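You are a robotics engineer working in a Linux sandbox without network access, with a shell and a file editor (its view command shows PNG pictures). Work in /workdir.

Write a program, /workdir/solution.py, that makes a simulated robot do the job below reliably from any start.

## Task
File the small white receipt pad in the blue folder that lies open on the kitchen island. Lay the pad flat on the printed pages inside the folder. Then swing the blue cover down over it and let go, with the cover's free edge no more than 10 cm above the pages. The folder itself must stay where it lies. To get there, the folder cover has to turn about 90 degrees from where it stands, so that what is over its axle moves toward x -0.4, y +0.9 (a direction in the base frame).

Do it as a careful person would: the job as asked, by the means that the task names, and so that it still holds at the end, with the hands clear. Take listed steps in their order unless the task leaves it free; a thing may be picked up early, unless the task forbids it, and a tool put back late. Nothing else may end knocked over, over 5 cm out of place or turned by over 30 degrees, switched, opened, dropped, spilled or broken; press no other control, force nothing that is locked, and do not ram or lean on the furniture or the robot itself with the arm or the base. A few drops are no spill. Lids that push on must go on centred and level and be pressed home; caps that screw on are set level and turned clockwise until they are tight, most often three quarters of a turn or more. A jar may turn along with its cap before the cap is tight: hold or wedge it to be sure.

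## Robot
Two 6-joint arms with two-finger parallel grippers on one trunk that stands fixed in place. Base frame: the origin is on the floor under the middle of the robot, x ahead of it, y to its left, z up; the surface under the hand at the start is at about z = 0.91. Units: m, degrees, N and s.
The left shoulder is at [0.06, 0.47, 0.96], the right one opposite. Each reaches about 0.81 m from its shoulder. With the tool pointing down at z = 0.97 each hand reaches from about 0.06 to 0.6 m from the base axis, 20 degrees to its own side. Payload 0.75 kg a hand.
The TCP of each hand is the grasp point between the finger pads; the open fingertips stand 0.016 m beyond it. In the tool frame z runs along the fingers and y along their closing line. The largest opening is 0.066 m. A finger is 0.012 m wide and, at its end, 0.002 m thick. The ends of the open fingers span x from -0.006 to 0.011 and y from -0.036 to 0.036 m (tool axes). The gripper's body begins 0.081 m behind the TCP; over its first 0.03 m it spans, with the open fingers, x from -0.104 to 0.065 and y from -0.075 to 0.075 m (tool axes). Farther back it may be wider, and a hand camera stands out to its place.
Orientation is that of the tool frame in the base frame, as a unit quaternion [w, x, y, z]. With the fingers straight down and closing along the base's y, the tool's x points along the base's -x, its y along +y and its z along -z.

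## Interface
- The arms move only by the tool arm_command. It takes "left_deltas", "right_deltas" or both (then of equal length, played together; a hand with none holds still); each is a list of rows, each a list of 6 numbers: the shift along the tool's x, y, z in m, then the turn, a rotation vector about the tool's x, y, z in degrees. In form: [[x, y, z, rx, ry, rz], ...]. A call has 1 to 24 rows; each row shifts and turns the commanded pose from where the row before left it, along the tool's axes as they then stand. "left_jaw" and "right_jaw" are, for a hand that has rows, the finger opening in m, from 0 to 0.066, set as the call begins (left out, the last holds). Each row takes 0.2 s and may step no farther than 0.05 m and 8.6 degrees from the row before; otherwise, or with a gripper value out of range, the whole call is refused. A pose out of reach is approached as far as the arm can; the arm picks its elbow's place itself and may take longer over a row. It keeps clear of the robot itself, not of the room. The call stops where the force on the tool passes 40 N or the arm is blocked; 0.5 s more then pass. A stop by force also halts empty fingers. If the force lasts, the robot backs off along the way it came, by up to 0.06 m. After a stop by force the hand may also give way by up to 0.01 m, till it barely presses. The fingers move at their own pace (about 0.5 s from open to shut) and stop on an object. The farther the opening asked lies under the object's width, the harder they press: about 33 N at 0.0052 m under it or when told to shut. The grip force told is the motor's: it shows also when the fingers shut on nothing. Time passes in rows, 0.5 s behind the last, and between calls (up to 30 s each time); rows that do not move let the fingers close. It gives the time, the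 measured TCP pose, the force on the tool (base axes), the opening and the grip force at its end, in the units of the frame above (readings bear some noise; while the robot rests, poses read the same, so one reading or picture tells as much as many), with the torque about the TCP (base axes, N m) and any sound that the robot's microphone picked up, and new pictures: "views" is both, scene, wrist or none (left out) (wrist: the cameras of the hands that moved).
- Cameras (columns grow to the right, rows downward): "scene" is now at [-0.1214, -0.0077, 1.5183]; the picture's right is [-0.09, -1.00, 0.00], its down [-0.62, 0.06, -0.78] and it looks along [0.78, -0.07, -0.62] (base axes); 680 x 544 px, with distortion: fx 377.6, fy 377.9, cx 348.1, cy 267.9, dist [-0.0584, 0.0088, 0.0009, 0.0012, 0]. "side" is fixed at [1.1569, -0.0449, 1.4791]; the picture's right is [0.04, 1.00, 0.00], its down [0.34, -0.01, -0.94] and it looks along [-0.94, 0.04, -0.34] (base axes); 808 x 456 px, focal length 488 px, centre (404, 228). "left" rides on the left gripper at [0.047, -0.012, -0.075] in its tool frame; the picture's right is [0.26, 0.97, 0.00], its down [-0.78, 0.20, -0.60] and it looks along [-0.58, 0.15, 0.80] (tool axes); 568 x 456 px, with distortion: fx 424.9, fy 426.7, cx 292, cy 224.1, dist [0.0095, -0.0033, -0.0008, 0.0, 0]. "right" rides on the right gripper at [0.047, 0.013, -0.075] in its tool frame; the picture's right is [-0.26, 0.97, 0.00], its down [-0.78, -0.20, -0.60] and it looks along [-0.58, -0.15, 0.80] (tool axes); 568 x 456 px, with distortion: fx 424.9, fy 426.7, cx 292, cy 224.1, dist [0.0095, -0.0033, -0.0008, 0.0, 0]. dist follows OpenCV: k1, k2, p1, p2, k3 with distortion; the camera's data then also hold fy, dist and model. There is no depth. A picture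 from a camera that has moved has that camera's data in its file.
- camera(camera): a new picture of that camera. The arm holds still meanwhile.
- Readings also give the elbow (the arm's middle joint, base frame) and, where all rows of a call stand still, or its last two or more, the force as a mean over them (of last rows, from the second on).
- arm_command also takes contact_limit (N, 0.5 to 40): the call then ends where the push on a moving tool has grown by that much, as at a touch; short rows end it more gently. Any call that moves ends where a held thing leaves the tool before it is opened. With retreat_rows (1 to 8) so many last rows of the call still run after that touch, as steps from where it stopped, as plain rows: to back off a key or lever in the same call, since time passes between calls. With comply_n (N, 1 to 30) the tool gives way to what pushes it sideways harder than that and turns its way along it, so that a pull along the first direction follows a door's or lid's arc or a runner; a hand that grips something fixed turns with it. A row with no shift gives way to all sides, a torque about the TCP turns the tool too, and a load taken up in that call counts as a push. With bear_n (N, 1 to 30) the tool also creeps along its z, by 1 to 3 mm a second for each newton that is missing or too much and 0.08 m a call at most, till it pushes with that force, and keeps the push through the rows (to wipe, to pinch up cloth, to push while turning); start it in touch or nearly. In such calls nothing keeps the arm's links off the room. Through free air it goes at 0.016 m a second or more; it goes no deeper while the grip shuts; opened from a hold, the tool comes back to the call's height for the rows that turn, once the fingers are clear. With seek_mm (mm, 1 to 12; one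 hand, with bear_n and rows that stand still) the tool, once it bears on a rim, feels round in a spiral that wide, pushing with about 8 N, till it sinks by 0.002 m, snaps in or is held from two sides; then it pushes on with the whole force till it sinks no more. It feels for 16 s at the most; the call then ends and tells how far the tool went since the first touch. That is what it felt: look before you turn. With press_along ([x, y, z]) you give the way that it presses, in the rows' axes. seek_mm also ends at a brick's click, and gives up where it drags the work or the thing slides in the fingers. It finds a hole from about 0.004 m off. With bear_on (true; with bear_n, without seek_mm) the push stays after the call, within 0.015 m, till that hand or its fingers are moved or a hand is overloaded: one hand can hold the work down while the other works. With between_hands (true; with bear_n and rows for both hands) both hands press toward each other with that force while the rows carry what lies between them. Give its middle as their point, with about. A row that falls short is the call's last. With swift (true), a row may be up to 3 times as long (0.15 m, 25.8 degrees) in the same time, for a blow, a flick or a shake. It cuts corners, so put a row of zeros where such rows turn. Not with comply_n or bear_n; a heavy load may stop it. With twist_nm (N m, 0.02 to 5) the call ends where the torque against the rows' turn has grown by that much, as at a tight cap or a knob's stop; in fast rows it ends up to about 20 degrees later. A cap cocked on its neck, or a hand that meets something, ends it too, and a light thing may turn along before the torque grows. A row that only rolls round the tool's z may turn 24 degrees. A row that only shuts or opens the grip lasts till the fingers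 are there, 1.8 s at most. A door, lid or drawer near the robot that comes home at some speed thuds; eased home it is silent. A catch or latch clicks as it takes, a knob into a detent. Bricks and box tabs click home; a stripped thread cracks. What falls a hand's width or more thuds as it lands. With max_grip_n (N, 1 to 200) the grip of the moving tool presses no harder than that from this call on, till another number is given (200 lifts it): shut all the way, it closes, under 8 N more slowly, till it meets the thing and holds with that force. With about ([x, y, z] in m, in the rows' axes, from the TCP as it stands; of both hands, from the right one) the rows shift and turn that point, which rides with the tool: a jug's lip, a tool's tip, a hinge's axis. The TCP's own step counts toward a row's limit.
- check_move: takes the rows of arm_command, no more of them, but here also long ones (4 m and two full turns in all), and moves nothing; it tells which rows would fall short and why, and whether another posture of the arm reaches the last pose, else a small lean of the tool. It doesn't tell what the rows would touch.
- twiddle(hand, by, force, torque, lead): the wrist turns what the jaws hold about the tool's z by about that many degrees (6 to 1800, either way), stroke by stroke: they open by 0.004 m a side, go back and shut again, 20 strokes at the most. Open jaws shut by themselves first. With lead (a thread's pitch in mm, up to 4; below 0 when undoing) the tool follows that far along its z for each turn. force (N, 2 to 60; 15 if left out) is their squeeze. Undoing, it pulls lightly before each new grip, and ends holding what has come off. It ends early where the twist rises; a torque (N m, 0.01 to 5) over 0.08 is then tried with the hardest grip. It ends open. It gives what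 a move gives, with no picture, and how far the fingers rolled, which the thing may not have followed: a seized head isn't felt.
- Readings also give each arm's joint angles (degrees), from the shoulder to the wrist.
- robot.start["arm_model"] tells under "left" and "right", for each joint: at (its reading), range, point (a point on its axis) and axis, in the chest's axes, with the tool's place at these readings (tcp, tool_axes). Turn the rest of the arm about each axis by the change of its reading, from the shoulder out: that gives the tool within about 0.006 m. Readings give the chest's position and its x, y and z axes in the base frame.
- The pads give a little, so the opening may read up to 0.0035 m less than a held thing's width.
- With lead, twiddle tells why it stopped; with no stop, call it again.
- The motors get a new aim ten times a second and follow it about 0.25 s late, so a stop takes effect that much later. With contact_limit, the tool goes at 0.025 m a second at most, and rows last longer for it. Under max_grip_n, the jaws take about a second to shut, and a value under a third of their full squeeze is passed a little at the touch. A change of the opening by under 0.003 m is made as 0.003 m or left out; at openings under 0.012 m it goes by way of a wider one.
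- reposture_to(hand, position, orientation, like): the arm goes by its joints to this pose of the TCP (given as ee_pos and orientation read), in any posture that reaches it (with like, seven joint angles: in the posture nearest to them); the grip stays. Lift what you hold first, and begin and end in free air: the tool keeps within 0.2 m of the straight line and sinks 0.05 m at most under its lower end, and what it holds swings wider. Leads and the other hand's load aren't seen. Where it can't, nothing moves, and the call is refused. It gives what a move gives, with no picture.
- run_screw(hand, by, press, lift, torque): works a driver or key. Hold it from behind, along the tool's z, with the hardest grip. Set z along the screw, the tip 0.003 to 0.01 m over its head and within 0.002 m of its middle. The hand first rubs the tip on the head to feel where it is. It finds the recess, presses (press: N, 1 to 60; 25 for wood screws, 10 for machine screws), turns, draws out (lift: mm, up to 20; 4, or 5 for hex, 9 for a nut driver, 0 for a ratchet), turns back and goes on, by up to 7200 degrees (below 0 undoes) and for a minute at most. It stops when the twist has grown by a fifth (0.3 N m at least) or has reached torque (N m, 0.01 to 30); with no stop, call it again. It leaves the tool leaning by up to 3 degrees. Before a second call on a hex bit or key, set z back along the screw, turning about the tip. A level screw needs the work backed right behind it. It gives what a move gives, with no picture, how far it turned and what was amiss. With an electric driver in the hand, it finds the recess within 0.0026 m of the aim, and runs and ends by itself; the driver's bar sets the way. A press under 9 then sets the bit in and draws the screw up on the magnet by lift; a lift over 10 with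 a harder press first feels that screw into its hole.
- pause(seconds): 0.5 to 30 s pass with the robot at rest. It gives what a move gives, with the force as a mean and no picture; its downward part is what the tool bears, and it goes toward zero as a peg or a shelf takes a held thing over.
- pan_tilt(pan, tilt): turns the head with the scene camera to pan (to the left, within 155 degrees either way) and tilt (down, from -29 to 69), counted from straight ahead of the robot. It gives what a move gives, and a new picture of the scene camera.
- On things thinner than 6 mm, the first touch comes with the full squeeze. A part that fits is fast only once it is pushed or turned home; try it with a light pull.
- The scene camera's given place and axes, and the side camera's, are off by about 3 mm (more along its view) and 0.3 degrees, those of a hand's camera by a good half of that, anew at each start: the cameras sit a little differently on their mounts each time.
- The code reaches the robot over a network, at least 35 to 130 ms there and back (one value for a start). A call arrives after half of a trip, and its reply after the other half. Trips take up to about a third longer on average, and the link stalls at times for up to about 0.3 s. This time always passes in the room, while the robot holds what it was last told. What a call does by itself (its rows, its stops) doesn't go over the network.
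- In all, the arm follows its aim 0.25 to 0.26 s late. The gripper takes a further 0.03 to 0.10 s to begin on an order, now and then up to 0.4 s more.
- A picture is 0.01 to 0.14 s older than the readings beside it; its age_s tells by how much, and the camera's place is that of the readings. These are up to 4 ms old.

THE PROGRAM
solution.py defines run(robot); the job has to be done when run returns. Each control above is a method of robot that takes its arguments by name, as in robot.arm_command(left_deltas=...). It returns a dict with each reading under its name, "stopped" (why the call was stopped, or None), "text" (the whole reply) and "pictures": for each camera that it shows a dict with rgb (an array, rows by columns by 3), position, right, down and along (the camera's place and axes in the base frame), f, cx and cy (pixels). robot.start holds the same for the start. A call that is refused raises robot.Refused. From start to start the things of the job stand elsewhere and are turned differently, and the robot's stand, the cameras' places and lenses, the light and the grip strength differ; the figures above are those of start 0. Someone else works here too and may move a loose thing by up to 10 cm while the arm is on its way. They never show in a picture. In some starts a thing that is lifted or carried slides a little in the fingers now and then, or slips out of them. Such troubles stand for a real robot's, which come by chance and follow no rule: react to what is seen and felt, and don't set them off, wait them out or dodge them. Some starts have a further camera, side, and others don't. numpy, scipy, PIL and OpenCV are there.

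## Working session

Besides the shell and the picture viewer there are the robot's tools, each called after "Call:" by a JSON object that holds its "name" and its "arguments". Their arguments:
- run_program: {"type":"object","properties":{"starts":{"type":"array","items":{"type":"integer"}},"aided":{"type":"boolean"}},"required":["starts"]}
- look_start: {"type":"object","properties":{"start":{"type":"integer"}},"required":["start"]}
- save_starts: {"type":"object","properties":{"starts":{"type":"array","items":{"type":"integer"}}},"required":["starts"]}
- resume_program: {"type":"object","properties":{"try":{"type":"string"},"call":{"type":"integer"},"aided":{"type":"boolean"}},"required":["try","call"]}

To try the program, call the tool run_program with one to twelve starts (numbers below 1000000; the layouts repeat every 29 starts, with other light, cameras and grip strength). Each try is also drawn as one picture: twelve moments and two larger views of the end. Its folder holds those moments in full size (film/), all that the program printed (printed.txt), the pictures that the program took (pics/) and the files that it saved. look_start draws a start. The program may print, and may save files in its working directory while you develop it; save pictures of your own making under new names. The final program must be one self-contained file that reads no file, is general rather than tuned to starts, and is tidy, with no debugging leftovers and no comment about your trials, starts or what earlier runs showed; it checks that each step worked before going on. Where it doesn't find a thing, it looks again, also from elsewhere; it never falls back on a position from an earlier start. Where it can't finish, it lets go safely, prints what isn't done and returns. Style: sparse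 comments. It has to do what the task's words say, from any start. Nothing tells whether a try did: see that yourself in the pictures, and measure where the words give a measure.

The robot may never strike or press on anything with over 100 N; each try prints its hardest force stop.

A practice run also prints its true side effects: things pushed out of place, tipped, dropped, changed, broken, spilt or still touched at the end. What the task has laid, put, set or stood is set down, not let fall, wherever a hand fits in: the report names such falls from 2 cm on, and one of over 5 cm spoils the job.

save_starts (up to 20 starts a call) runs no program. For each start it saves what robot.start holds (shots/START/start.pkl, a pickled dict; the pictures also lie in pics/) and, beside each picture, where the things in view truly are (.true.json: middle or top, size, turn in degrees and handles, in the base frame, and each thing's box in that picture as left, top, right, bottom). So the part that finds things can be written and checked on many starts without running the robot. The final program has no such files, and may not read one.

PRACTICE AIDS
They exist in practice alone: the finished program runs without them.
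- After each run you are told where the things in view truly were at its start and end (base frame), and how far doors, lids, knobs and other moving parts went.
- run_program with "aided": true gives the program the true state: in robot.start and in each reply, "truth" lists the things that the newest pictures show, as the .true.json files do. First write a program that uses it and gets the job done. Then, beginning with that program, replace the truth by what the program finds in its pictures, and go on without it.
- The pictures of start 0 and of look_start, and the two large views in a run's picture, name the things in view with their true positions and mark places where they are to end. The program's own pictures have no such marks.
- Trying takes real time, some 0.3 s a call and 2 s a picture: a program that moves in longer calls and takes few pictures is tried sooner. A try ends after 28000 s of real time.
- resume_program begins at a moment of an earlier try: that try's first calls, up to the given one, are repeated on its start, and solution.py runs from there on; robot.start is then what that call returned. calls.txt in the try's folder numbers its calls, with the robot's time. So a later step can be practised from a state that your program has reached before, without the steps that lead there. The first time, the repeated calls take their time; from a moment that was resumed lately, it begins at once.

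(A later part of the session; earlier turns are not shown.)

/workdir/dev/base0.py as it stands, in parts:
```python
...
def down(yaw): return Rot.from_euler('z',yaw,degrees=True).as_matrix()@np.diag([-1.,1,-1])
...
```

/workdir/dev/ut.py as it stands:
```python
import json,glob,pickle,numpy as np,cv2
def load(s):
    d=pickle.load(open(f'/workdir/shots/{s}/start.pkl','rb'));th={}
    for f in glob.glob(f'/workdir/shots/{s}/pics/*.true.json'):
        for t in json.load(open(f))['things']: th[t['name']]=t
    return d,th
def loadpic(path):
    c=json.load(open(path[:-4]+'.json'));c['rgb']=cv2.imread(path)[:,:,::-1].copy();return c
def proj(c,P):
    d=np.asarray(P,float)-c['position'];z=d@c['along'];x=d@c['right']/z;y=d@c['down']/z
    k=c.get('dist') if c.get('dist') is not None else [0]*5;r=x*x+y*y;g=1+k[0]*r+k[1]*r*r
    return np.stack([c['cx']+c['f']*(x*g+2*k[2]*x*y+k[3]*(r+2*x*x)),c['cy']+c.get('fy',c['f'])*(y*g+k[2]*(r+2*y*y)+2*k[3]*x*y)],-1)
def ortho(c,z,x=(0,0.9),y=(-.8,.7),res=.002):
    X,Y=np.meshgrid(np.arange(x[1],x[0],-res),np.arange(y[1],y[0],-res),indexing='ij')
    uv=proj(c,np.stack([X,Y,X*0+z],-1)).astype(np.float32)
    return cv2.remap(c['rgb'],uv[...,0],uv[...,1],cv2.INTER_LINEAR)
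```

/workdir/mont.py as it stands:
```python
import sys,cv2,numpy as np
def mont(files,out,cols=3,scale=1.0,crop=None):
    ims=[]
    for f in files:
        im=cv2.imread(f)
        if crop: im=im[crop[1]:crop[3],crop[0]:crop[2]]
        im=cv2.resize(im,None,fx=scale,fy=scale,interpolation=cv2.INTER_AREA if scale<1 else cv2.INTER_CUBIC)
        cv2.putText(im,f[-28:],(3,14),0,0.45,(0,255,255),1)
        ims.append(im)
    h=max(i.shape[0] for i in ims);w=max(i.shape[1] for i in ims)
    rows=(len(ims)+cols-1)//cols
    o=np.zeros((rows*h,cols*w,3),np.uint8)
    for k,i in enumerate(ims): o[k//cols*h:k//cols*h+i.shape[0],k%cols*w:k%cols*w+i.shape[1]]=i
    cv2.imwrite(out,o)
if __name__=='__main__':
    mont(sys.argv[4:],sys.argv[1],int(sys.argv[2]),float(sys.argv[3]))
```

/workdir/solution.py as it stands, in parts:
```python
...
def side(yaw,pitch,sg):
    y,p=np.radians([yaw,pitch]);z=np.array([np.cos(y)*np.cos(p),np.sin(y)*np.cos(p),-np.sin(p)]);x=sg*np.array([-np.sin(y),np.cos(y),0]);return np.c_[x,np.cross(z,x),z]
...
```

```bash
cd /workdir/dev; cat > t3.py <<'E'
from ut import *
from scipy.optimize import least_squares
from scipy.spatial.transform import Rotation as Rot
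np.set_printoptions(precision=2,suppress=True)
sets=pickle.load(open('../runs/005_start5/sets.pkl','rb'))
sift=cv2.SIFT_create(1500)
def rays(c,uv):
    K=np.array([[c['f'],0,c['cx']],[0,c['fy'],c['cy']],[0,0,1]])
    n=cv2.undistortPoints(np.float64(uv).reshape(-1,1,2),K,np.array(c['dist']))[:,0]
    return np.c_[n,np.ones(len(n))]@np.array([c['right'],c['down'],c['along']])
for S in sets:
    F=[]
    for c,p,R in S:
        g=cv2.cvtColor(c['rgb'],cv2.COLOR_RGB2GRAY);m=cv2.erode((cv2.blur(g,(9,9))>90).astype(np.uint8),np.ones((15,15)))
        k,d=sift.detectAndCompute(g,m);F.append((rays(c,[x.pt for x in k])@R,d,(c['position']-p)@R,p,R))
    M=[]
    for i,j in((0,1),(1,2)):
        m=[(a.queryIdx,a.trainIdx) for a,b in cv2.BFMatcher().knnMatch(F[i][1],F[j][1],k=2) if a.distance<.7*b.distance];M.append((i,j,np.array(m)))
    def hit(i,idx,x):
        r,_,o,p,R=F[i];Q=R@Rot.from_rotvec(x[:3]).as_matrix();d=r[idx]@Q.T;o=p+Q@o
        t=(x[3]-o[2])/d[:,2];return o+d*t[:,None],t
    def f(x):
        o=[]
        for i,j,m in M:
            a,t=hit(i,m[:,0],x);b,_=hit(j,m[:,1],x);o.append(((a-b)[:,:2]/t[:,None]*425).ravel())
        return np.concatenate(o)
    r=least_squares(f,[0,0,0,.91],loss='soft_l1',x_scale=.01);r=least_squares(f,r.x,loss='cauchy',f_scale=.5,x_scale=.01)
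    print([len(m[2]) for m in M],np.degrees(r.x[:3]),round(r.x[3],4),np.median(abs(r.fun)).round(2))
E
python3 t3.py; cd ..; ls runs/005_start5/pics/*side.png; python3 -c "
from mont import *
import glob
mont(sorted(glob.glob('runs/005_start5/pics/*side.png'))[1:],'pics/m1.jpg',2,2.0,(80,20,500,290))"
```

```text
[636, 621] [ 6.84 -0.13 -7.37] 0.9041 0.56
[618, 605] [ 8.7   3.1  -3.13] 0.9093 0.55
[602, 581] [-2.71  3.13 -2.8 ] 0.9169 0.57
[571, 647] [-1.58 -5.5  -4.36] 0.9046 0.6
[308, 411] [5.66 1.5  0.5 ] 0.9018 1.01
[651, 681] [ -3.65  -4.43 -11.63] 0.9165 1.93
[585, 586] [ 9.59  3.29 -2.05] 0.9094 0.65
[676, 679] [-6.93 -0.69 -6.65] 0.913 1.19
runs/005_start5/pics/000_side.png
runs/005_start5/pics/036_side.png
runs/005_start5/pics/038_side.png
runs/005_start5/pics/041_side.png
runs/005_start5/pics/043_side.png
```

View /workdir/pics/m1.jpg

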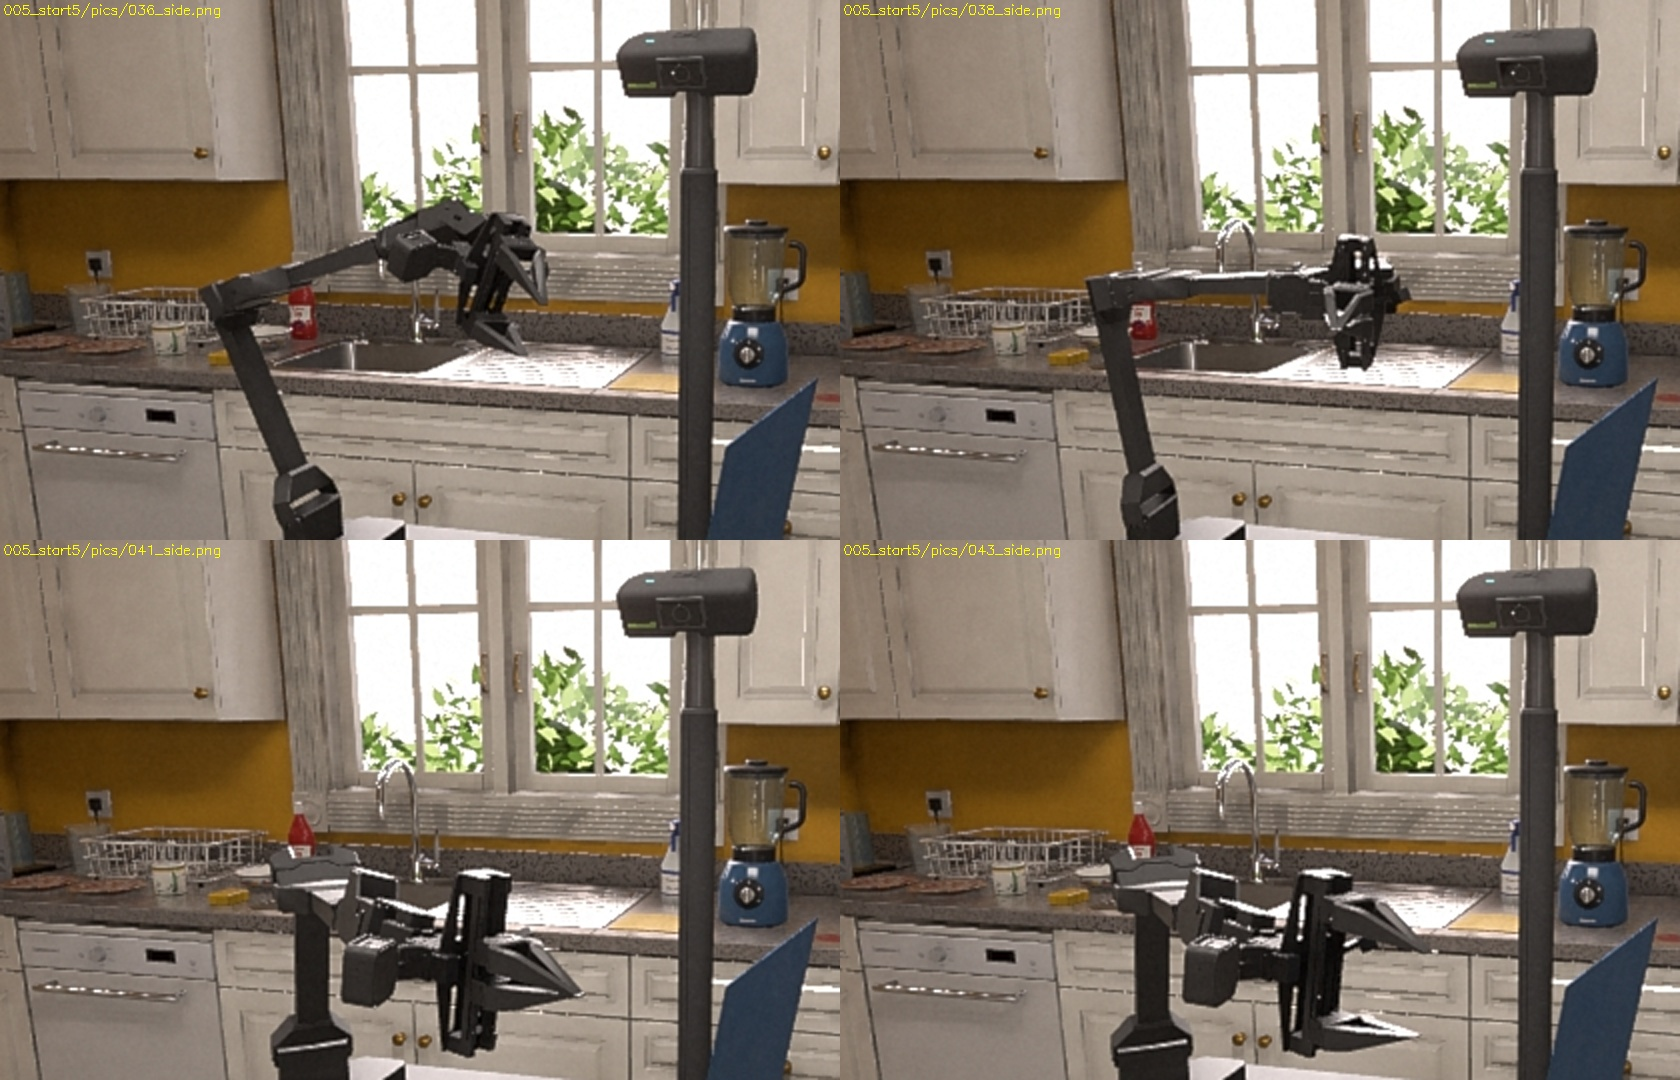

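```bash
cd /workdir/dev; cat > t4.py <<'E'
from ut import *
from scipy.optimize import least_squares
from scipy.spatial.transform import Rotation as Rot
np.set_printoptions(precision=1,suppress=True)
def moved(c,p,x):
    R=Rot.from_rotvec(x[:3]).as_matrix();cc=dict(c)
    for k in('right','down','along'):cc[k]=R@c[k]
    cc['position']=p+x[3:]+R@(c['position']-p);return cc
def band(o,s):
    g=np.log(o.astype(np.float32).mean(2)+20);return cv2.GaussianBlur(g,(0,0),s)-cv2.GaussianBlur(g,(0,0),5)
def locate(sc,c,p):
    X=(p[0]-.15,p[0]+.2);Y=(p[1]-.2,p[1]+.2);res=.001
    ref=band(ortho(sc,.91,X,Y,res),.7);x=np.zeros(6);n=0
    for rad in(30,10,4,3):
        cc=moved(c,p,x);o=ortho(cc,.91,X,Y,res);b=band(o,1.6);ok=cv2.erode((cv2.blur(o.mean(2),(5,5))>85).astype(np.uint8),np.ones((9,9)))
        A=[];B=[];h=14
        for i in range(rad+h,b.shape[0]-rad-h,8):
            for j in range(rad+h,b.shape[1]-rad-h,8):
                if ok[i-h:i+h+1,j-h:j+h+1].min()==0:continue
                m=cv2.matchTemplate(ref[i-h-rad:i+h+rad+1,j-h-rad:j+h+rad+1],b[i-h:i+h+1,j-h:j+h+1],cv2.TM_CCOEFF_NORMED)
                _,v,_,(u,w)=cv2.minMaxLoc(m)
                if v<.5 or min(u,w)==0 or max(u,w)==2*rad:continue
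                du=.5*(m[w,u-1]-m[w,u+1])/(m[w,u-1]+m[w,u+1]-2*v);dw=.5*(m[w-1,u]-m[w+1,u])/(m[w-1,u]+m[w+1,u]-2*v)
                A.append([X[1]-i*res,Y[1]-j*res,.91]);B.append([X[1]-(i+w+dw-rad)*res,Y[1]-(j+u+du-rad)*res,.91])
        if len(A)<8:return None
        A=np.array(A);B=np.array(B)
        H,k=cv2.estimateAffine2D(A[:,:2]*1000,B[:,:2]*1000,ransacReprojThreshold=2.5);k=k.ravel()>0
        uv=proj(cc,A[k]);r=least_squares(lambda x:np.r_[(proj(moved(c,p,x),B[k])-uv).ravel(),x[:3]*10,x[3:]*100],x,loss='soft_l1',x_scale=.01);x=r.x
    return x,k.sum(),len(k),np.median(abs(r.fun))
if __name__=='__main__':
    sets=pickle.load(open('../runs/005_start5/sets.pkl','rb'));sc=load(5)[0]['pictures']['scene']
    for S in sets:
        for c,p,R in S:
            r=locate(sc,c,p)
            if r:print(p*100,np.degrees(r[0][:3]),r[0][3:]*1000,'tool',np.degrees(r[0][:3]@R),r[1],r[2],round(r[3],2))
        print()
E
python3 t4.py
```

```text
[ 30.4 -46.9 109.7] [-5.9  0.2  1.5] [ 5.9 -8.3  1.9] tool [ 5.9  0.2 -1.4] 543 543 0.1
[ 33.7 -46.9 109.9] [-6.   0.2  1.5] [ 5.5 -7.4  1.8] tool [ 6.   0.2 -1.5] 542 542 0.12
[ 33.8 -50.8 110. ] [-5.8  1.   1.5] [ 4.3 -7.2  2.1] tool [ 5.8  1.  -1.5] 545 545 0.12

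[ 33.1 -55.1 100.4] [-5.4  2.   3.1] [ 3.4 -7.2  1.4] tool [ 5.4  2.  -3.2] 411 411 0.14
[ 36.8 -55.1 100.1] [-5.5  1.8  3.2] [ 4.  -6.8  1.4] tool [ 5.5  1.8 -3.2] 410 410 0.18
[ 36.8 -59.1 100.1] [-5.2  2.3  3.1] [ 3.6 -6.3  1.9] tool [ 5.2  2.3 -3.2] 400 400 0.19

[ 41.9 -60.  100. ] [-5.4  2.9  3. ] [ 2.  -9.9  5. ] tool [-2.9  5.4 -3.1] 403 403 0.13
[ 45.8 -60.  100. ] [-5.6  2.8  2.9] [ 2.9 -9.5  5.3] tool [-2.8  5.6 -2.9] 402 402 0.17
[ 45.9 -63.8 100.1] [-5.2  3.2  2.8] [ 3.7 -9.2  4.9] tool [-3.2  5.2 -2.8] 416 416 0.17

[ 42.3 -42.2  99.2] [-5.6  0.   3.4] [13.6 -9.5  2.7] tool [ 0.  -5.7 -3.3] 329 329 0.13
[ 46.  -41.9 100. ] [-5.6 -0.   3. ] [13.4 -8.5  3.3] tool [-0.  -5.6 -3. ] 331 331 0.14
[ 46.3 -45.9  99.9] [-5.5  0.4  3. ] [13.4 -8.2  3.6] tool [ 0.4 -5.5 -3. ] 333 333 0.17

[ 40.2 -54.8 100.2] [-5.2  1.4  2.7] [ 7.3 -5.6  6.2] tool [5.8 1.4 0.2] 340 340 0.27
[ 43.9 -55.1 100.1] [-5.2  1.4  2.4] [ 8.3 -4.7  6.2] tool [5.7 1.4 0.5] 332 332 0.28
[ 44.1 -58.9 100. ] [-4.9  1.8  2.1] [ 8.8 -4.2  7.4] tool [5.3 1.8 0.6] 340 340 0.26

[ 35.2 -45.1  99.7] [-6.  -0.1  3.6] [11.6 -4.8  2.8] tool [-0.2 -3.  -6.3] 409 409 0.13
[ 38.6 -45.   99.8] [-6.1 -0.   3.8] [11.  -3.5  2.7] tool [-0.  -2.9 -6.6] 429 429 0.17
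[ 38.7 -48.9  99.8] [-5.9  0.9  3.9] [10.  -2.9  0.7] tool [ 0.9 -2.6 -6.6] 426 426 0.17

[ 34.9 -54.9 100. ] [-5.4  1.8  3.1] [ 4.2 -7.2  1.3] tool [ 5.5  1.8 -3.1] 407 407 0.16
[ 39.  -55.2 100.1] [-5.6  1.7  3.1] [ 4.7 -6.3  1.7] tool [ 5.6  1.7 -3.1] 402 407 0.2
[ 38.9 -58.9 100.1] [-5.2  2.2  3.1] [ 4.6 -6.   1.9] tool [ 5.2  2.2 -3.1] 394 394 0.19

[ 35.2 -59.9  99.7] [-4.8  3.7  3.9] [-1.1 -1.4 -6. ] tool [-3.8  1.8 -5.9] 558 558 0.13
[ 38.7 -59.8  99.9] [-5.   3.4  3.9] [ 0.  -1.5 -5.1] tool [-3.4  1.9 -6.1] 575 575 0.14
[ 39.  -63.8  99.9] [-4.6  3.9  4.1] [ 0.5 -0.2 -5.5] tool [-3.8  1.4 -6. ] 567 567 0.14
```

```bash
cd /workdir/dev; cat > t5.py <<'E'
from t4 import *
sets=pickle.load(open('../runs/005_start5/sets.pkl','rb'));sc=load(5)[0]['pictures']['scene']
D=[(p,R,locate(sc,c,p)[0]) for S in sets for c,p,R in S]
sh=np.array([.06,-.47,.96])
def jac(p,R):
    w=p-.2*R[:,2];d=w-sh;a=np.arctan2(d[1],d[0]);n=np.linalg.norm(d)
    e=np.arcsin(d[2]/n)+np.arccos((.3058**2+n*n-.09)/(2*.3058*n));h=np.array([np.cos(a),np.sin(a),0]);z=np.array([0,0,1.])
    el=sh+.3058*(np.cos(e)*h+np.sin(e)*z);f=(w-el)/.3;y=np.cross(z,h);k=np.cross(f,R[:,2]);k/=np.linalg.norm(k)
    return np.array([np.r_[ax,np.cross(ax,p-o)] for ax,o in((z,sh),(y,sh),(y,el),(f,w),(k,w),(R[:,2],w))]).T
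A=[];b=[];W=np.r_[[1/.004]*3,[1/.001]*3]
for p,R,x in D:
    A.append(W[:,None]*np.c_[jac(p,R),np.r_[np.zeros((3,3)),R],np.r_[np.zeros((3,3)),np.eye(3)]]);b.append(W*x)
A=np.vstack(A);b=np.concatenate(b);pr=np.diag(1/np.r_[[.03]*3,[.06]*3,[.01]*3,[.01]*3])
s=np.linalg.lstsq(np.r_[A,pr],np.r_[b,np.zeros(12)],rcond=None)[0]
print(np.degrees(s[:6]),s[6:]*1000)
r=((b-A@s).reshape(-1,6)/W)[::3];print(np.c_[np.degrees(r[:,:3]),r[:,3:]*1000])
E
python3 t5.py
```

```text
[ 1.2 -0.4  0.3 -5.8  0.6 -0.8] [ 1.8  3.2 -3.  12.8  1.5 -1. ]
[[-0.1 -0.2  0.1 -1.4  1.9 -0.3]
 [-0.1 -0.1 -0.1  0.   0.3 -0.9]
 [-0.2  0.5 -0.   0.   0.3  1.9]
 [ 0.1  0.3  0.1 -0.4 -0.2 -0.3]
 [ 0.  -0.1 -0.1 -0.8  0.7 -0.3]
 [ 0.1  0.1  0.1 -0.5 -0.9 -0.8]
 [-0.1 -0.2 -0.2  0.4 -0.  -1.1]
 [-0.2  0.2 -0.1 -0.4 -0.9  1.5]]
```

Call:
{"name": "save_starts", "arguments": {"starts": [40,41,42,43,44,45,46,47,48,49,50,51,52,53,54,55,56,57,58,65]}}

```text
shots/40: start.pkl, pics/000_scene.true.json, pics/000_right.true.json, pics/000_left.true.json, pics/000_side.true.json
shots/41: start.pkl, pics/000_scene.true.json, pics/000_right.true.json, pics/000_left.true.json, pics/000_side.true.json
shots/42: start.pkl, pics/000_scene.true.json, pics/000_right.true.json, pics/000_left.true.json, pics/000_side.true.json
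shots/43: start.pkl, pics/000_scene.true.json, pics/000_right.true.json, pics/000_left.true.json, pics/000_side.true.json
shots/44: start.pkl, pics/000_scene.true.json, pics/000_right.true.json, pics/000_left.true.json, pics/000_side.true.json
shots/45: start.pkl, pics/000_scene.true.json, pics/000_right.true.json, pics/000_left.true.json, pics/000_side.true.json
shots/46: start.pkl, pics/000_scene.true.json, pics/000_right.true.json, pics/000_left.true.json, pics/000_side.true.json
shots/47: start.pkl, pics/000_scene.true.json, pics/000_right.true.json, pics/000_left.true.json, pics/000_side.true.json
shots/48: start.pkl, pics/000_scene.true.json, pics/000_right.true.json, pics/000_left.true.json, pics/000_side.true.json
shots/49: start.pkl, pics/000_scene.true.json, pics/000_right.true.json, pics/000_left.true.json, pics/000_side.true.json
shots/50: start.pkl, pics/000_scene.true.json, pics/000_right.true.json, pics/000_left.true.json, pics/000_side.true.json
shots/51: start.pkl, pics/000_scene.true.json, pics/000_right.true.json, pics/000_left.true.json, pics/000_side.true.json
shots/52: start.pkl, pics/000_scene.true.json, pics/000_right.true.json, pics/000_left.true.json, pics/000_side.true.json
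shots/53: start.pkl, pics/000_scene.true.json, pics/000_right.true.json, pics/000_left.true.json, pics/000_side.true.json
shots/54: start.pkl, pics/000_scene.true.json, pics/000_right.true.json, pics/000_left.true.json, pics/000_side.true.json
shots/55: start.pkl, pics/000_scene.true.json, pics/000_right.true.json, pics/000_left.true.json, pics/000_side.true.json
shots/56: start.pkl, pics/000_scene.true.json, pics/000_right.true.json, pics/000_left.true.json, pics/000_side.true.json
shots/57: start.pkl, pics/000_scene.true.json, pics/000_right.true.json, pics/000_left.true.json, pics/000_side.true.json
shots/58: start.pkl, pics/000_scene.true.json, pics/000_right.true.json, pics/000_left.true.json, pics/000_side.true.json
shots/65: start.pkl, pics/000_scene.true.json, pics/000_right.true.json, pics/000_left.true.json, pics/000_side.true.json
```

```bash
cd /workdir/dev; cat > t6.py <<'E'
from ut import *
import os
def frame(c,o,u,v,ur,vr,res):
    U,V=np.meshgrid(np.arange(*ur,res),np.arange(*vr,res))
    uv=proj(c,o+U[...,None]*u+V[...,None]*v).astype(np.float32)
    return cv2.remap(c['rgb'],uv[...,0],uv[...,1],cv2.INTER_CUBIC)[:,:,::-1].copy()
rows=[]
for kind in(0,1):
    ims=[]
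    for s,cam in((0,'scene'),(9,'scene'),(18,'scene'),(24,'side')):
        d,th=load(s);c=d['pictures'][cam];f=th['blue folder'];cv=th['folder cover']
        u=np.array(f['centre'])-cv['pivot'];u[2]=0;u/=np.linalg.norm(u);v=np.cross(u,[0,0,1])
        if kind==0: im=frame(c,np.r_[f['centre'][:2],.936],u,v,(-.2,.2),(-.15,.15),.001);cv2.rectangle(im,(50,40),(350,260),(0,255,0),1)
        else:
            a=np.radians(100);im=frame(c,np.array(cv['pivot']),np.cos(a)*u+[0,0,np.sin(a)],v,(-.05,.35),(-.15,.15),.001);cv2.rectangle(im,(50,35),(362,265),(0,255,0),1)
        ims.append(im)
    rows.append(np.hstack(ims))
for ss in(((2,.32),(4,.37),(8,.37),(26,.27)),((11,.42),(24,.37),(13,.27),(16,.22))):
    ims=[]
    for s,e in ss:
        d,th=load(s);c=d['pictures']['scene'];im=frame(c,np.array([e,th['receipt pad']['centre'][1],.91]),np.array([0,-1,0]),np.array([-1,0,0]),(-.2,.2),(-.22,.08),.001);im[220,:30]=(0,0,255);ims.append(im)
    rows.append(np.hstack(ims))
cv2.imwrite('../pics/o.png',np.vstack(rows))
for s in sorted(map(int,os.listdir('../shots'))):
    d,th=load(s);c=d['pictures']['scene'];uv=proj(c,th['folder cover']['centre']).round().astype(int)
    p=c['rgb'][uv[1]-1:uv[1]+2,uv[0]-1:uv[0]+2].reshape(-1,3).mean(0).astype(np.uint8)
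    print(s,p,cv2.cvtColor(p[None,None],cv2.COLOR_RGB2HSV)[0,0,:2],end='; ')
E
python3 t6.py
```

```text
0 [ 57  85 120] [107 134]; 1 [ 63  87 120] [107 121]; 2 [ 82 114 154] [107 119]; 3 [ 70 102 139] [106 127]; 4 [ 84 114 157] [108 119]; 5 [ 71  97 132] [107 118]; 6 [ 61  87 124] [108 130]; 7 [28 42 56] [105 127]; 8 [ 78 109 152] [107 124]; 9 [ 61  89 128] [107 133]; 10 [ 60  80 107] [107 112]; 11 [ 63  86 113] [106 113]; 12 [ 73  95 124] [107 105]; 13 [ 61  88 119] [106 124]; 14 [ 55  79 109] [107 126]; 15 [ 63  83 109] [107 108]; 16 [ 79 102 128] [106  98]; 17 [ 66 100 144] [107 138]; 18 [ 70  97 131] [107 119]; 19 [ 75 102 135] [107 113]; 20 [ 72  97 129] [107 113]; 21 [ 89  95 113] [113  54]; 22 [ 62  83 102] [104 100]; 23 [ 78  93 119] [109  88]; 24 [ 65  87 120] [108 117]; 25 [ 65  98 137] [106 134]; 26 [ 68  89 109] [105  96]; 27 [ 71  89 107] [105  86]; 28 [ 58  83 118] [108 130]; 29 [ 60  90 128] [107 135]; 30 [ 87 120 156] [106 113]; 31 [ 77 106 141] [106 116]; 32 [ 72  97 128] [107 112]; 33 [ 68  95 131] [107 123]; 34 [ 90 124 157] [105 109]; 35 [ 61  86 106] [103 108]; 36 [31 47 61] [104 125]; 37 [ 85 116 150] [106 110]; 38 [ 70  96 129] [107 117]; 39 [ 67  86 109] [106  98]; 40 [ 76 100 132] [107 108]; 41 [ 68  89 114] [106 103]; 42 [ 85 121 165] [107 124]; 43 [ 62  87 121] [107 124]; 44 [ 64  90 115] [105 113]; 45 [ 70  96 123] [105 110]; 46 [56 74 95] [106 105]; 47 [ 94 122 154] [106  99]; 48 [ 67  93 127] [107 120]; 49 [ 77 105 138] [106 113]; 50 [59 65 75] [109  54]; 51 [ 60  84 117] [107 124]; 52 [133 135 141] [113  14]; 53 [53 72 93] [106 110]; 54 [ 68 100 138] [106 129]; 55 [ 82 114 148] [105 114]; 56 [ 67  86 109] [106  98]; 57 [ 63  86 110] [105 109]; 58 [ 61  80 107] [108 110]; 65 [44 62 85] [107 123]; 
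```

View /workdir/pics/o.png

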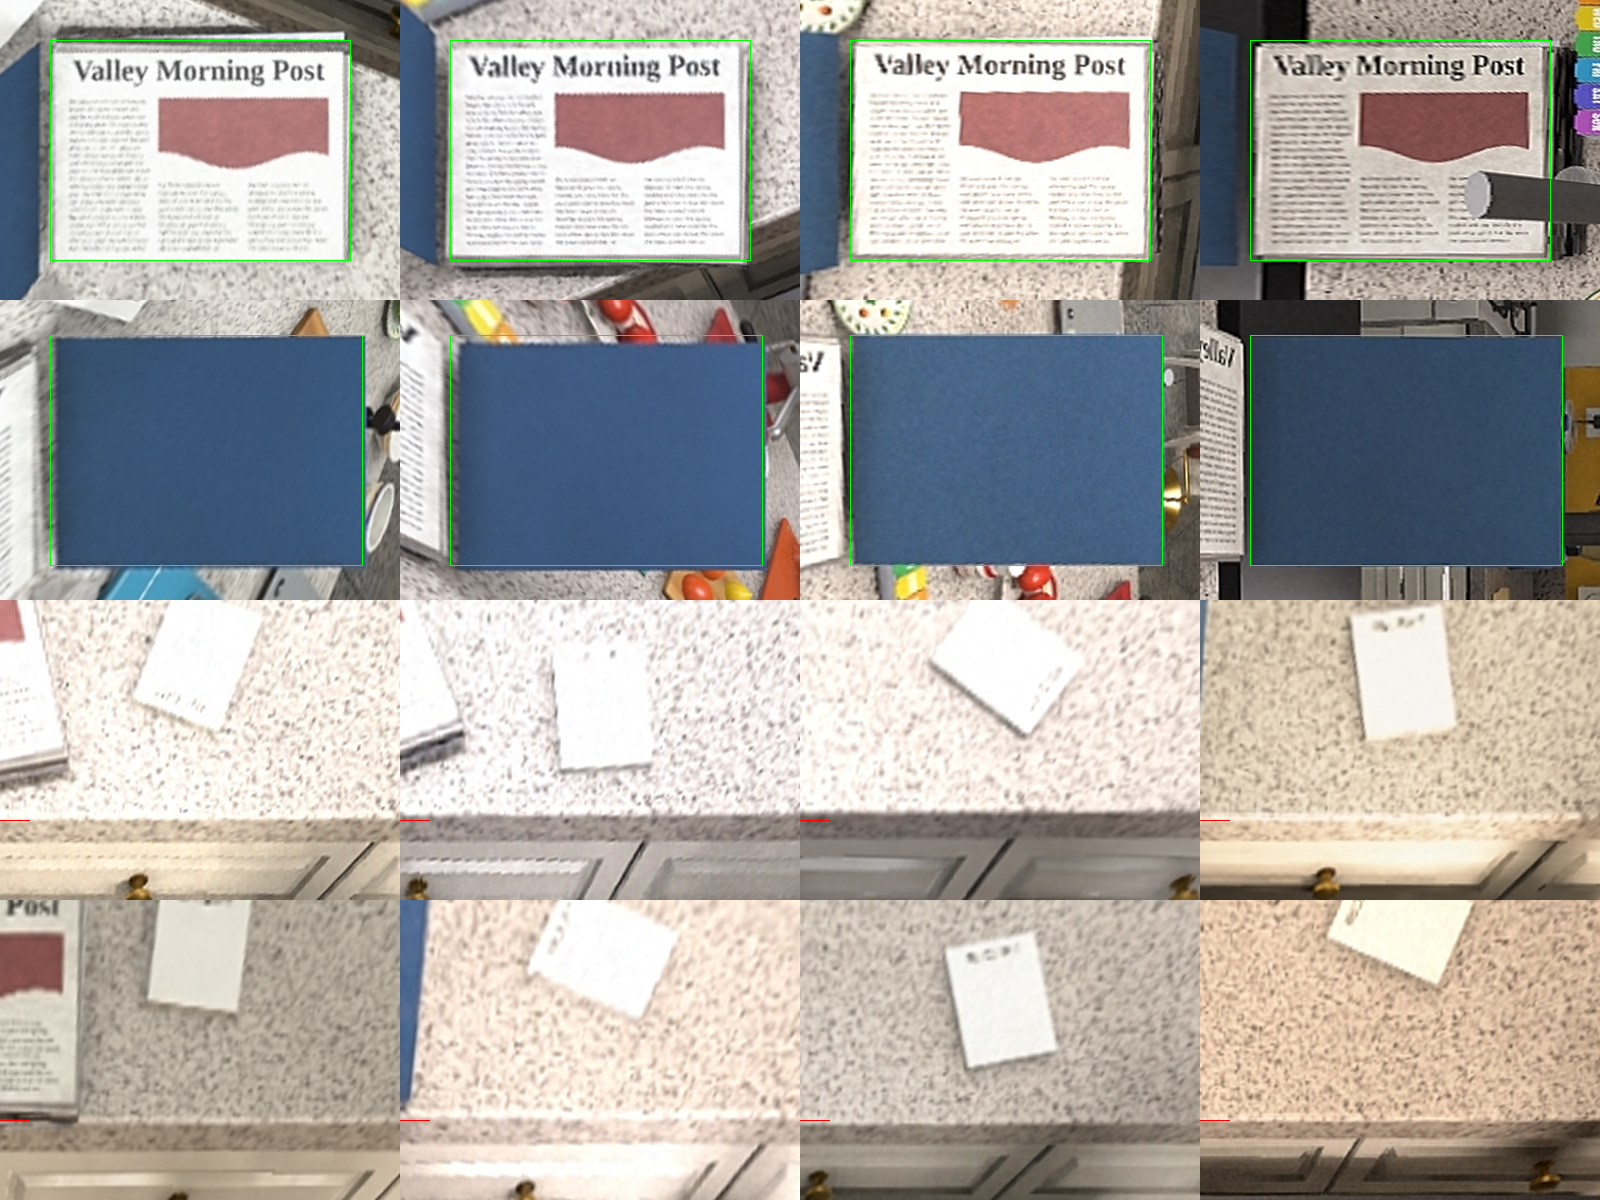

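```bash
cd /workdir/dev; cat > p1_head.py <<'E'
"""File the receipt pad in the open folder, then swing the cover down.

The pad is wider than the jaws, so it is slid part way over the island's edge
and taken by its faces. All places are in the frame that the scene camera
sees; each arm learns its own offsets from that frame with its hand camera.
Angles are in radians.
"""
from itertools import product
from typing import NamedTuple

import cv2
import numpy as np
from scipy.ndimage import gaussian_filter1d, map_coordinates
from scipy.optimize import least_squares, minimize
from scipy.spatial.transform import Rotation

DEG = np.pi / 180
X, Y, Z = np.eye(3)

TOP = 0.91
PAD = np.array([0.12, 0.09, 0.008])
FOLDER = np.array([0.30, 0.22, 0.026])
COVER = np.array([0.312, 0.23, 0.004])
PAGES = TOP + FOLDER[2]
HINGE = np.array([-0.156, 0.0, 0.002])
PAGE_PICTURE = np.array([[-0.042, -0.003, 0], [0.128, -0.003, 0], [0.128, 0.058, 0], [-0.042, 0.058, 0]])
COVER_OPEN = 100 * DEG

TIP = 0.016
WIDE = 0.066


class Failure(Exception):
    """A step could not be done."""


# ---------------------------------------------------------------- geometry

def turn(axis, angle):
    vectors = np.asarray(angle, float)[..., None] * axis
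    return Rotation.from_rotvec(vectors.reshape(-1, 3)).as_matrix().reshape(*vectors.shape, 3)


def rotvec(matrix):
    return Rotation.from_matrix(matrix).as_rotvec()


def wrap(angle, period=2 * np.pi):
    return (angle + period / 2) % period - period / 2


def norm(vectors):
    return np.linalg.norm(vectors, axis=-1)


def lattice(*ranges):
    return np.stack(np.meshgrid(*ranges, indexing='ij'), -1).reshape(-1, len(ranges))


def rectangle(size):
    return np.array([[-1, -1, 0], [1, -1, 0], [1, 1, 0], [-1, 1, 0]]) * size / 2


def outline(corners, per_side):
    share = np.arange(per_side)[:, None] / per_side
    return np.concatenate([a + share * (b - a) for a, b in zip(corners, np.roll(corners, -1, 0))])


def box_distance(points, centre, axes, size):
    beyond = np.abs((points - centre) @ axes) - np.asarray(size) / 2
    return norm(np.maximum(beyond, 0)) + np.minimum(beyond.max(-1), 0)


class Pose(NamedTuple):
    """A place and its axes (as columns); either may be a stack of many."""
    p: np.ndarray
    R: np.ndarray

    def place(self, points):
        return self.p[..., None, :] + points @ np.swapaxes(self.R, -1, -2)

    def local(self, points):
        return (points - self.p) @ self.R

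    def shifted(self, by):
        return Pose(self.p + by, self.R)

    def toward(self, other, share):
        return Pose(self.p + np.multiply.outer(share, other.p - self.p),
                    self.R @ turn(rotvec(self.R.T @ other.R), share))

    def at(self, index):
        return Pose(self.p[index], self.R[index])

    @property
    def yaw(self):
        return np.arctan2(self.R[1, 0], self.R[0, 0])


def level(x, y, z, yaw):
    return Pose(np.stack(np.broadcast_arrays(x, y, z), -1), turn(Z, yaw))


def cover_pose(folder, angle):
    """The cover's middle; x runs from the hinge to the free edge, z out of its outer face."""
    axes = folder.R @ turn(Y, -angle)
    return Pose(folder.p + folder.R @ HINGE + axes[..., 0] * COVER[0] / 2, axes)


E
cat > p2_vision.py <<'E'
# ------------------------------------------------------------------ vision

class View:
    """A picture with its camera."""

    def __init__(self, picture):
        self.rgb = np.asarray(picture['rgb'], np.float32)
        self.pose = Pose(np.array(picture['position'], float),
                         np.column_stack([picture[k] for k in ('right', 'down', 'along')]))
        self.focal = np.array([picture['f'], picture.get('fy', picture['f'])])
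        self.centre = np.array([picture['cx'], picture['cy']])
        self.dist = picture.get('dist', np.zeros(5))
        self.clear = np.ones(self.rgb.shape[:2], np.float32)

    def project(self, points):
        local = self.pose.local(points)
        depth = np.maximum(local[..., 2], 1e-3)
        x, y = np.clip(local[..., 0] / depth, -1.6, 1.6), np.clip(local[..., 1] / depth, -1.4, 1.4)
        k1, k2, p1, p2, k3 = self.dist
        r = x * x + y * y
        gain = 1 + r * (k1 + r * (k2 + r * k3))
        bent = np.stack([x * gain + 2 * p1 * x * y + p2 * (r + 2 * x * x),
                         y * gain + p1 * (r + 2 * y * y) + 2 * p2 * x * y], -1)
        return bent * self.focal + self.centre

    def flat(self, grid):
        """Log brightness on a grid of places, and which of them are in plain view."""
        pixels = self.project(grid).astype(np.float32)
        cell = norm(grid[0, 0] - grid[0, 1]) * self.focal[0] / norm(grid.mean((0, 1)) - self.pose.p)
        grey = blur(self.rgb.min(2), max(0.4 * cell, 0.3))
        grey = cv2.remap(grey, pixels, None, cv2.INTER_CUBIC, borderMode=cv2.BORDER_REPLICATE)
        return np.log(np.maximum(grey, 0) + 20), cv2.remap(self.clear, pixels, None, cv2.INTER_LINEAR) > 0.99

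    def hide(self, centres, radii):
        """Mark the dark pixels inside these spheres as hidden by the robot."""
        mask = np.zeros(self.clear.shape, np.uint8)
        for pixel, depth, radius in zip(self.project(centres), self.pose.local(centres)[:, 2], radii):
            if depth > 0.01:
                cv2.circle(mask, tuple(int(v) for v in pixel), int(self.focal[0] * (radius + 0.02) / depth), 1, -1)
        mask &= blur(self.rgb.max(2), 1) < 110
        self.clear[cv2.dilate(mask, np.ones((5, 5))) > 0] = 0

    def blueness(self):
        r, g, b = np.moveaxis(blur(self.rgb, 0.7), 2, 0)
        hue = (g - r) / np.maximum(b - r, 1)
        return np.clip(((b - r) / (b + 10) - 0.10) / 0.2, 0, 1) * np.clip((0.27 - abs(hue - 0.44)) / 0.07, 0, 1)

    def redness(self):
        r, g, b = np.moveaxis(blur(self.rgb, 0.7), 2, 0)
        depth = (r - g) / (r + 10)
        return np.clip((depth - 0.10) / 0.12, 0, 1) * (depth < 0.55) * (abs(g - b) < 0.35 * (r - g))


def blur(image, sigma):
    return cv2.GaussianBlur(np.asarray(image, np.float32), (0, 0), sigma)


def sample(image, rows, columns):
    return map_coordinates(image, [rows, columns], order=1, mode='nearest')


def plane_grid(pose, half_x, half_y, cell):
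    xs, ys = np.arange(-half_x, half_x, cell), np.arange(-half_y, half_y, cell)
    return pose.place(lattice(xs, ys, [0.0])).reshape(len(xs), len(ys), 3)


def climb(score, start, steps):
    """The nearest maximum of score, and its value."""
    simplex = np.vstack([np.zeros(len(steps)), np.eye(len(steps))])
    found = minimize(lambda v: -score(start + v * steps), simplex[0], method='Nelder-Mead',
                     options={'initial_simplex': simplex, 'xatol': 0.02, 'fatol': np.inf})
    return start + found.x * steps, -found.fun


class FolderFit:
    """Rates folder poses by the blue of the cover and the red picture on the top page."""

    def __init__(self, view):
        self.view = view
        blue = view.blueness()
        self.blue = np.cumsum((2 * blue - 1) * view.clear, 1)
        self.red = np.cumsum((2 * view.redness() - 1) * (1 - blue) * view.clear, 1)

    def enclosed(self, row_sums, points):
        pixels = self.view.project(points)
        following = np.roll(pixels, -1, -2)
        middle, rise = (pixels + following) / 2, (following - pixels)[..., 1]
        sums = sample(row_sums, middle[..., 1], middle[..., 0] - 0.5)
        return (sums * rise).sum(-1) * np.sign((middle[..., 0] * rise).sum(-1))

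    def score(self, folder, angle, detail=40):
        cover = cover_pose(folder, angle).place(outline(rectangle(COVER), detail))
        picture = folder.place(outline(PAGE_PICTURE, detail // 2))
        return self.enclosed(self.blue, cover) + self.enclosed(self.red, picture)

    def refine(self, guess, firmness):
        def rate(v):
            return self.score(level(v[0], v[1], PAGES, v[2]), v[3]) - firmness * ((v[3] - guess[3]) / DEG) ** 2
        found, _ = climb(rate, guess, np.array([0.01, 0.01, 0.06, 0.02]))
        found, score = climb(rate, found, np.array([0.003, 0.003, 0.02, 0.01]))
        return score, level(found[0], found[1], PAGES, found[2]), found[3]


def find_folder(view):
    """The middle of the top page (x away from the hinge) and the cover's angle, or None."""
    fit = FolderFit(view)
    guesses = lattice(np.arange(0.2, 0.76, 0.02), np.arange(-0.4, 0.46, 0.02), np.arange(0, 360, 10) * DEG)
    scores = fit.score(level(guesses[:, 0], guesses[:, 1], PAGES, guesses[:, 2]), COVER_OPEN, 8)
    fits = [fit.refine(np.append(guess, COVER_OPEN), 8) for guess in guesses[np.argsort(-scores)[:6]]]
    score, folder, angle = max(fits, key=lambda found: found[0])
    return (folder, angle) if score > 400 else None


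def follow_folder(view, folder):
    """The folder near its last pose, with the cover at any angle, or None."""
    fit = FolderFit(view)
    angles = np.arange(0, 171) * DEG
    angle = angles[np.argmax(fit.score(folder, angles))]
    score, folder, angle = fit.refine(np.array([*folder.p[:2], folder.yaw, angle]), 2)
    return (folder, angle) if score > 400 else None


def find_edge(view, folder):
    """The island's front edge (x points onto the top): the first long straight step to darker."""
    cell, best = 0.001, (0, None)
    for yaw in np.arange(-12, 12.1, 0.5) * DEG:
        grid = plane_grid(level(folder.p[0] - 0.13, folder.p[1] - 0.1, TOP, yaw), 0.17, 0.55, cell)[:, ::4]
        grey, seen = view.flat(grid)
        seen &= box_distance(grid, *folder, FOLDER + [0.08, 0.08, 0.1]) > 0
        step = np.clip(gaussian_filter1d(grey, 2.0, axis=0, order=1), -0.04, 0.04)
        profile = (step * seen).sum(1) / np.maximum(seen.sum(1), 60)
        if (profile ** 2).sum() > best[0]:
            best = (profile ** 2).sum(), (profile, grid, yaw)
    if best[1] is None:
        return None
    profile, grid, yaw = best[1]
    for row in range(len(profile) - 6, 5, -1):
        if profile[row] > 0.005 and profile[row] == profile[row - 5:row + 6].max():
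            return level(*grid[row].mean(0), yaw)
    return None


def find_pad(view, middle, half_x, half_y, allowed=None):
    """The blank rectangle of the pad's top face in a level patch: (quality, pose)."""
    cell = 0.002
    grid = plane_grid(level(*middle, 0.0), half_x + 0.09, half_y + 0.09, cell)
    grey, seen = view.flat(grid)
    if seen.mean() < 0.05:
        return 0, None
    bright = np.percentile(grey[seen], 70)
    rough = np.sqrt(blur((blur(grey, 0.8) - blur(grey, 2.0)) ** 2, 1.5))
    usual = np.percentile(rough[seen & (blur(grey, 2.0) > bright - 0.25)], 60)
    blank = np.clip(2.5 - 5 * rough / usual, -1, 1)
    blank = np.minimum(blank, np.clip((grey - bright + 0.2) / 0.1, -1, 1)) * seen

    offsets = plane_grid(level(0, 0, 0, 0.0), 0.0881, 0.0881, cell)
    barred = np.zeros(grey.shape, bool) if allowed is None else ~allowed(grid)
    barred |= (abs(grid - middle)[..., :2] > [half_x, half_y]).any(-1)
    best = (-np.inf,)
    for yaw in np.arange(0, 180, 5) * DEG:
        outside = box_distance(offsets, 0, turn(Z, yaw), PAD + [0, 0, 1])
        inner, ring = outside < -0.005, (outside > 0) & (outside < 0.012)
        kernel = 0.6 * inner / inner.sum() - 0.4 * ring / ring.sum()
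        scores = cv2.filter2D(blank.astype(np.float32), -1, kernel, borderType=cv2.BORDER_CONSTANT) - 9 * barred
        index = np.unravel_index(scores.argmax(), scores.shape)
        best = max(best, (scores[index], *grid[index][:2], yaw))

    inner, outer = (outline(rectangle(PAD + grow), 40) for grow in (-0.004, 0.004))
    weight = seen.astype(np.float32)

    def contrast(v):
        pose = level(v[0], v[1], middle[2], v[2])
        a, b = (((pose.place(points) - grid[0, 0]) / cell)[:, :2].T for points in (inner, outer))
        step = np.arcsinh((sample(grey, *a) - sample(grey, *b)) / 0.05)
        return np.mean(step * sample(weight, *a) * sample(weight, *b))

    guesses = best[1:] + lattice(*[np.arange(-0.012, 0.0121, 0.003)] * 2, np.arange(-9, 10, 3) * DEG)
    found, _ = climb(contrast, max(guesses, key=contrast), np.array([0.002, 0.002, 0.02]))
    return best[0], level(found[0], found[1], middle[2], found[2])


E
cat > t7.py <<'E'
import os,time
from ut import *
exec(open('p1_head.py').read()+open('p2_vision.py').read())
np.set_printoptions(precision=1,suppress=True)
for s in sorted(map(int,os.listdir('../shots'))):
    d,th=load(s);v=View(d['pictures']['scene']);t=time.time()
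    f,a=find_folder(v);e=find_edge(v,f);tf=th['blue folder'];tp=th['receipt pad']
    q,p=find_pad(v,np.array([e.p[0]+.17,-.1,TOP+.008]),.2,.6,lambda g:(e.local(g)[...,0]>0)&(box_distance(g,*f,FOLDER+[.06,.06,.2])>0))
    ex=e.p[0]-np.tan(e.yaw)*(-.3-e.p[1])
    print(s,'F',((f.p-tf['centre'])[:2]*1000).round().astype(int),'%.1f %.1f'%(wrap(f.yaw/DEG-tf['yaw'],360),a/DEG),'E %.0f %.1f'%(wrap(ex-.22,.05)*1000,e.yaw/DEG),'P %.2f'%q,((p.p-tp['centre'])[:2]*1000).round().astype(int),'%.1f'%wrap(p.yaw/DEG-tp['yaw']-90,180))
print(time.time()-t)
E
python3 t7.py
```

```text
0 F [ 7 -1] 0.2 100.5 E 4 0.0 P 0.64 [5 0] -0.5
1 F [-1 -1] -0.5 99.6 E -1 0.5 P 0.62 [ 0 -1] 0.2
2 F [3 7] 0.4 99.9 E 0 0.0 P 0.83 [4 6] -0.2
3 F [-1  2] 1.1 99.7 E -2 0.0 P 0.74 [0 0] 0.1
4 F [7 2] 0.4 100.2 E 5 0.0 P 0.86 [7 1] 0.2
5 F [9 3] 0.1 100.4 E 3 0.0 P 0.69 [ 6 -4] 0.3
6 F [9 3] -0.1 100.4 E 6 0.0 P 0.75 [10 -2] 0.2
7 F [ 5 -9] -3.0 101.0 E -5 -0.5 P 0.60 [-3  0] -0.5
8 F [11  5] -0.0 100.2 E 6 0.0 P 0.79 [11 -2] 0.5
9 F [1 6] 0.6 99.8 E 1 0.0 P 0.65 [2 4] -0.2
10 F [-1 -1] -0.5 99.8 E -4 0.0 P 0.58 [-1 -1] -0.4
11 F [-2  5] 1.3 99.8 E -4 0.0 P 0.59 [-1  4] 0.6
12 F [1 4] -0.2 100.1 E -1 0.0 P 0.63 [1 5] -0.0
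13 F [-3  2] 0.9 99.2 E -5 0.0 P 0.59 [-3  4] 0.2
14 F [ 1 -2] -0.6 99.9 E -23 -0.5 P 0.64 [-3  0] -0.4
15 F [6 6] 1.1 99.7 E 5 0.0 P 0.64 [7 4] -0.3
16 F [-2  1] -1.3 97.5 E -1 0.0 P 0.63 [-1  4] 0.5
17 F [8 0] -0.3 100.6 E 6 0.0 P 0.71 [11 -5] 0.2
18 F [1 0] 0.0 100.9 E -2 0.0 P 0.70 [ 0 -2] 0.5
19 F [10  5] 0.5 99.4 E 3 -0.5 P 0.73 [7 3] -0.6
20 F [8 4] 0.4 99.6 E 3 0.0 P 0.66 [ 6 -2] -0.0
21 F [15 -1] -0.8 100.7 E 11 0.0 P 0.83 [14 -4] -0.3
22 F [ 1 -4] 1.4 99.2 E -6 -0.5 P 0.62 [-2 -4] -0.7
23 F [0 4] 0.6 100.5 E -4 0.0 P 0.69 [-2  2] -0.5
24 F [6 3] 0.0 100.3 E 1 0.0 P 0.76 [6 0] 0.0
25 F [ 3 -3] 0.1 100.0 E 3 0.0 P 0.61 [ 6 -3] -0.8
26 F [3 2] 0.1 100.6 E -0 0.0 P 0.68 [2 0] 0.4
27 F [ 2 -3] -1.1 99.8 E -1 0.0 P 0.62 [ 1 -2] -0.5
28 F [10 -3] -0.1 100.0 E 5 0.0 P 0.59 [ 8 -3] -0.4
29 F [10  0] 0.9 100.6 E 4 0.0 P 0.74 [7 0] -0.2
30 F [6 2] -0.5 100.2 E 1 0.0 P 0.64 [4 2] -0.6
31 F [ 4 -3] 0.1 99.9 E 3 0.0 P 0.71 [ 4 -4] -0.7
32 F [9 7] 1.0 100.1 E 9 0.5 P 0.65 [11  3] 0.5
33 F [-2  4] 0.7 100.0 E -1 0.5 P 0.64 [1 4] 0.3
34 F [ 3 10] 1.2 99.5 E 1 0.0 P 0.72 [3 8] 0.7
35 F [ 9 -1] 0.8 99.1 E 1 0.0 P 0.57 [ 4 -5] 0.2
36 F [-2 -6] -2.1 100.6 E -8 0.0 P 0.68 [-6 -1] 0.1
37 F [-3 11] 1.0 99.2 E -7 0.0 P 0.81 [-5 13] 0.5
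38 F [-2  2] 1.1 98.7 E -4 0.0 P 0.59 [-5  4] -0.4
39 F [ 5 -2] -0.7 99.8 E 3 0.0 P 0.60 [ 6 -2] 0.1
40 F [6 0] 1.1 100.0 E 2 0.0 P 0.64 [ 6 -5] -0.0
41 F [ 0 -3] -1.1 99.9 E -3 -0.5 P 0.61 [-1 -2] -0.5
42 F [ 2 -5] 0.1 99.3 E -1 -0.5 P 0.71 [ 1 -2] -0.5
43 F [ 9 -7] -0.1 99.8 E -13 0.0 P 0.78 [ 11 -10] -0.2
44 F [ 4 -1] 1.0 99.9 E 5 0.5 P 0.63 [ 7 -2] -0.0
45 F [2 1] -0.1 100.7 E -1 0.0 P 0.63 [0 1] 0.3
46 F [2 3] 0.9 99.0 E -4 -0.5 P 0.59 [-3  6] -1.0
47 F [-4  1] -0.3 99.0 E -6 0.0 P 0.64 [-4  1] 0.4
48 F [-1  7] 0.5 99.8 E -5 0.0 P 0.67 [-2  3] -0.1
49 F [-4 -4] 1.6 98.9 E -3 0.0 P 0.70 [-3  0] 0.3
50 F [4 0] -2.9 100.6 E -2 0.0 P 0.73 [ 2 -2] 0.1
51 F [ 1 -1] 1.4 99.4 E -1 0.0 P 0.59 [0 1] -0.5
52 F [3 7] 0.8 100.8 E -2 0.0 P 0.75 [2 5] 0.2
53 F [2 1] -1.7 100.8 E -1 0.0 P 0.59 [1 5] 0.7
54 F [1 2] 0.2 99.9 E -1 0.0 P 0.69 [2 1] -0.2
55 F [-2 -2] -0.4 100.3 E -5 0.0 P 0.78 [-3 -1] 0.5
56 F [ 5 -6] -0.5 99.9 E 5 0.0 P 0.64 [ 4 -5] -0.6
57 F [ 2 -5] -1.3 99.6 E -22 0.0 P 0.63 [ 0 -4] 0.2
58 F [10  9] -0.4 99.9 E 9 0.0 P 0.60 [10  9] -0.1
65 F [12  0] 0.2 100.1 E 11 0.0 P 0.71 [ 15 -10] 0.5
4.501620769500732
```

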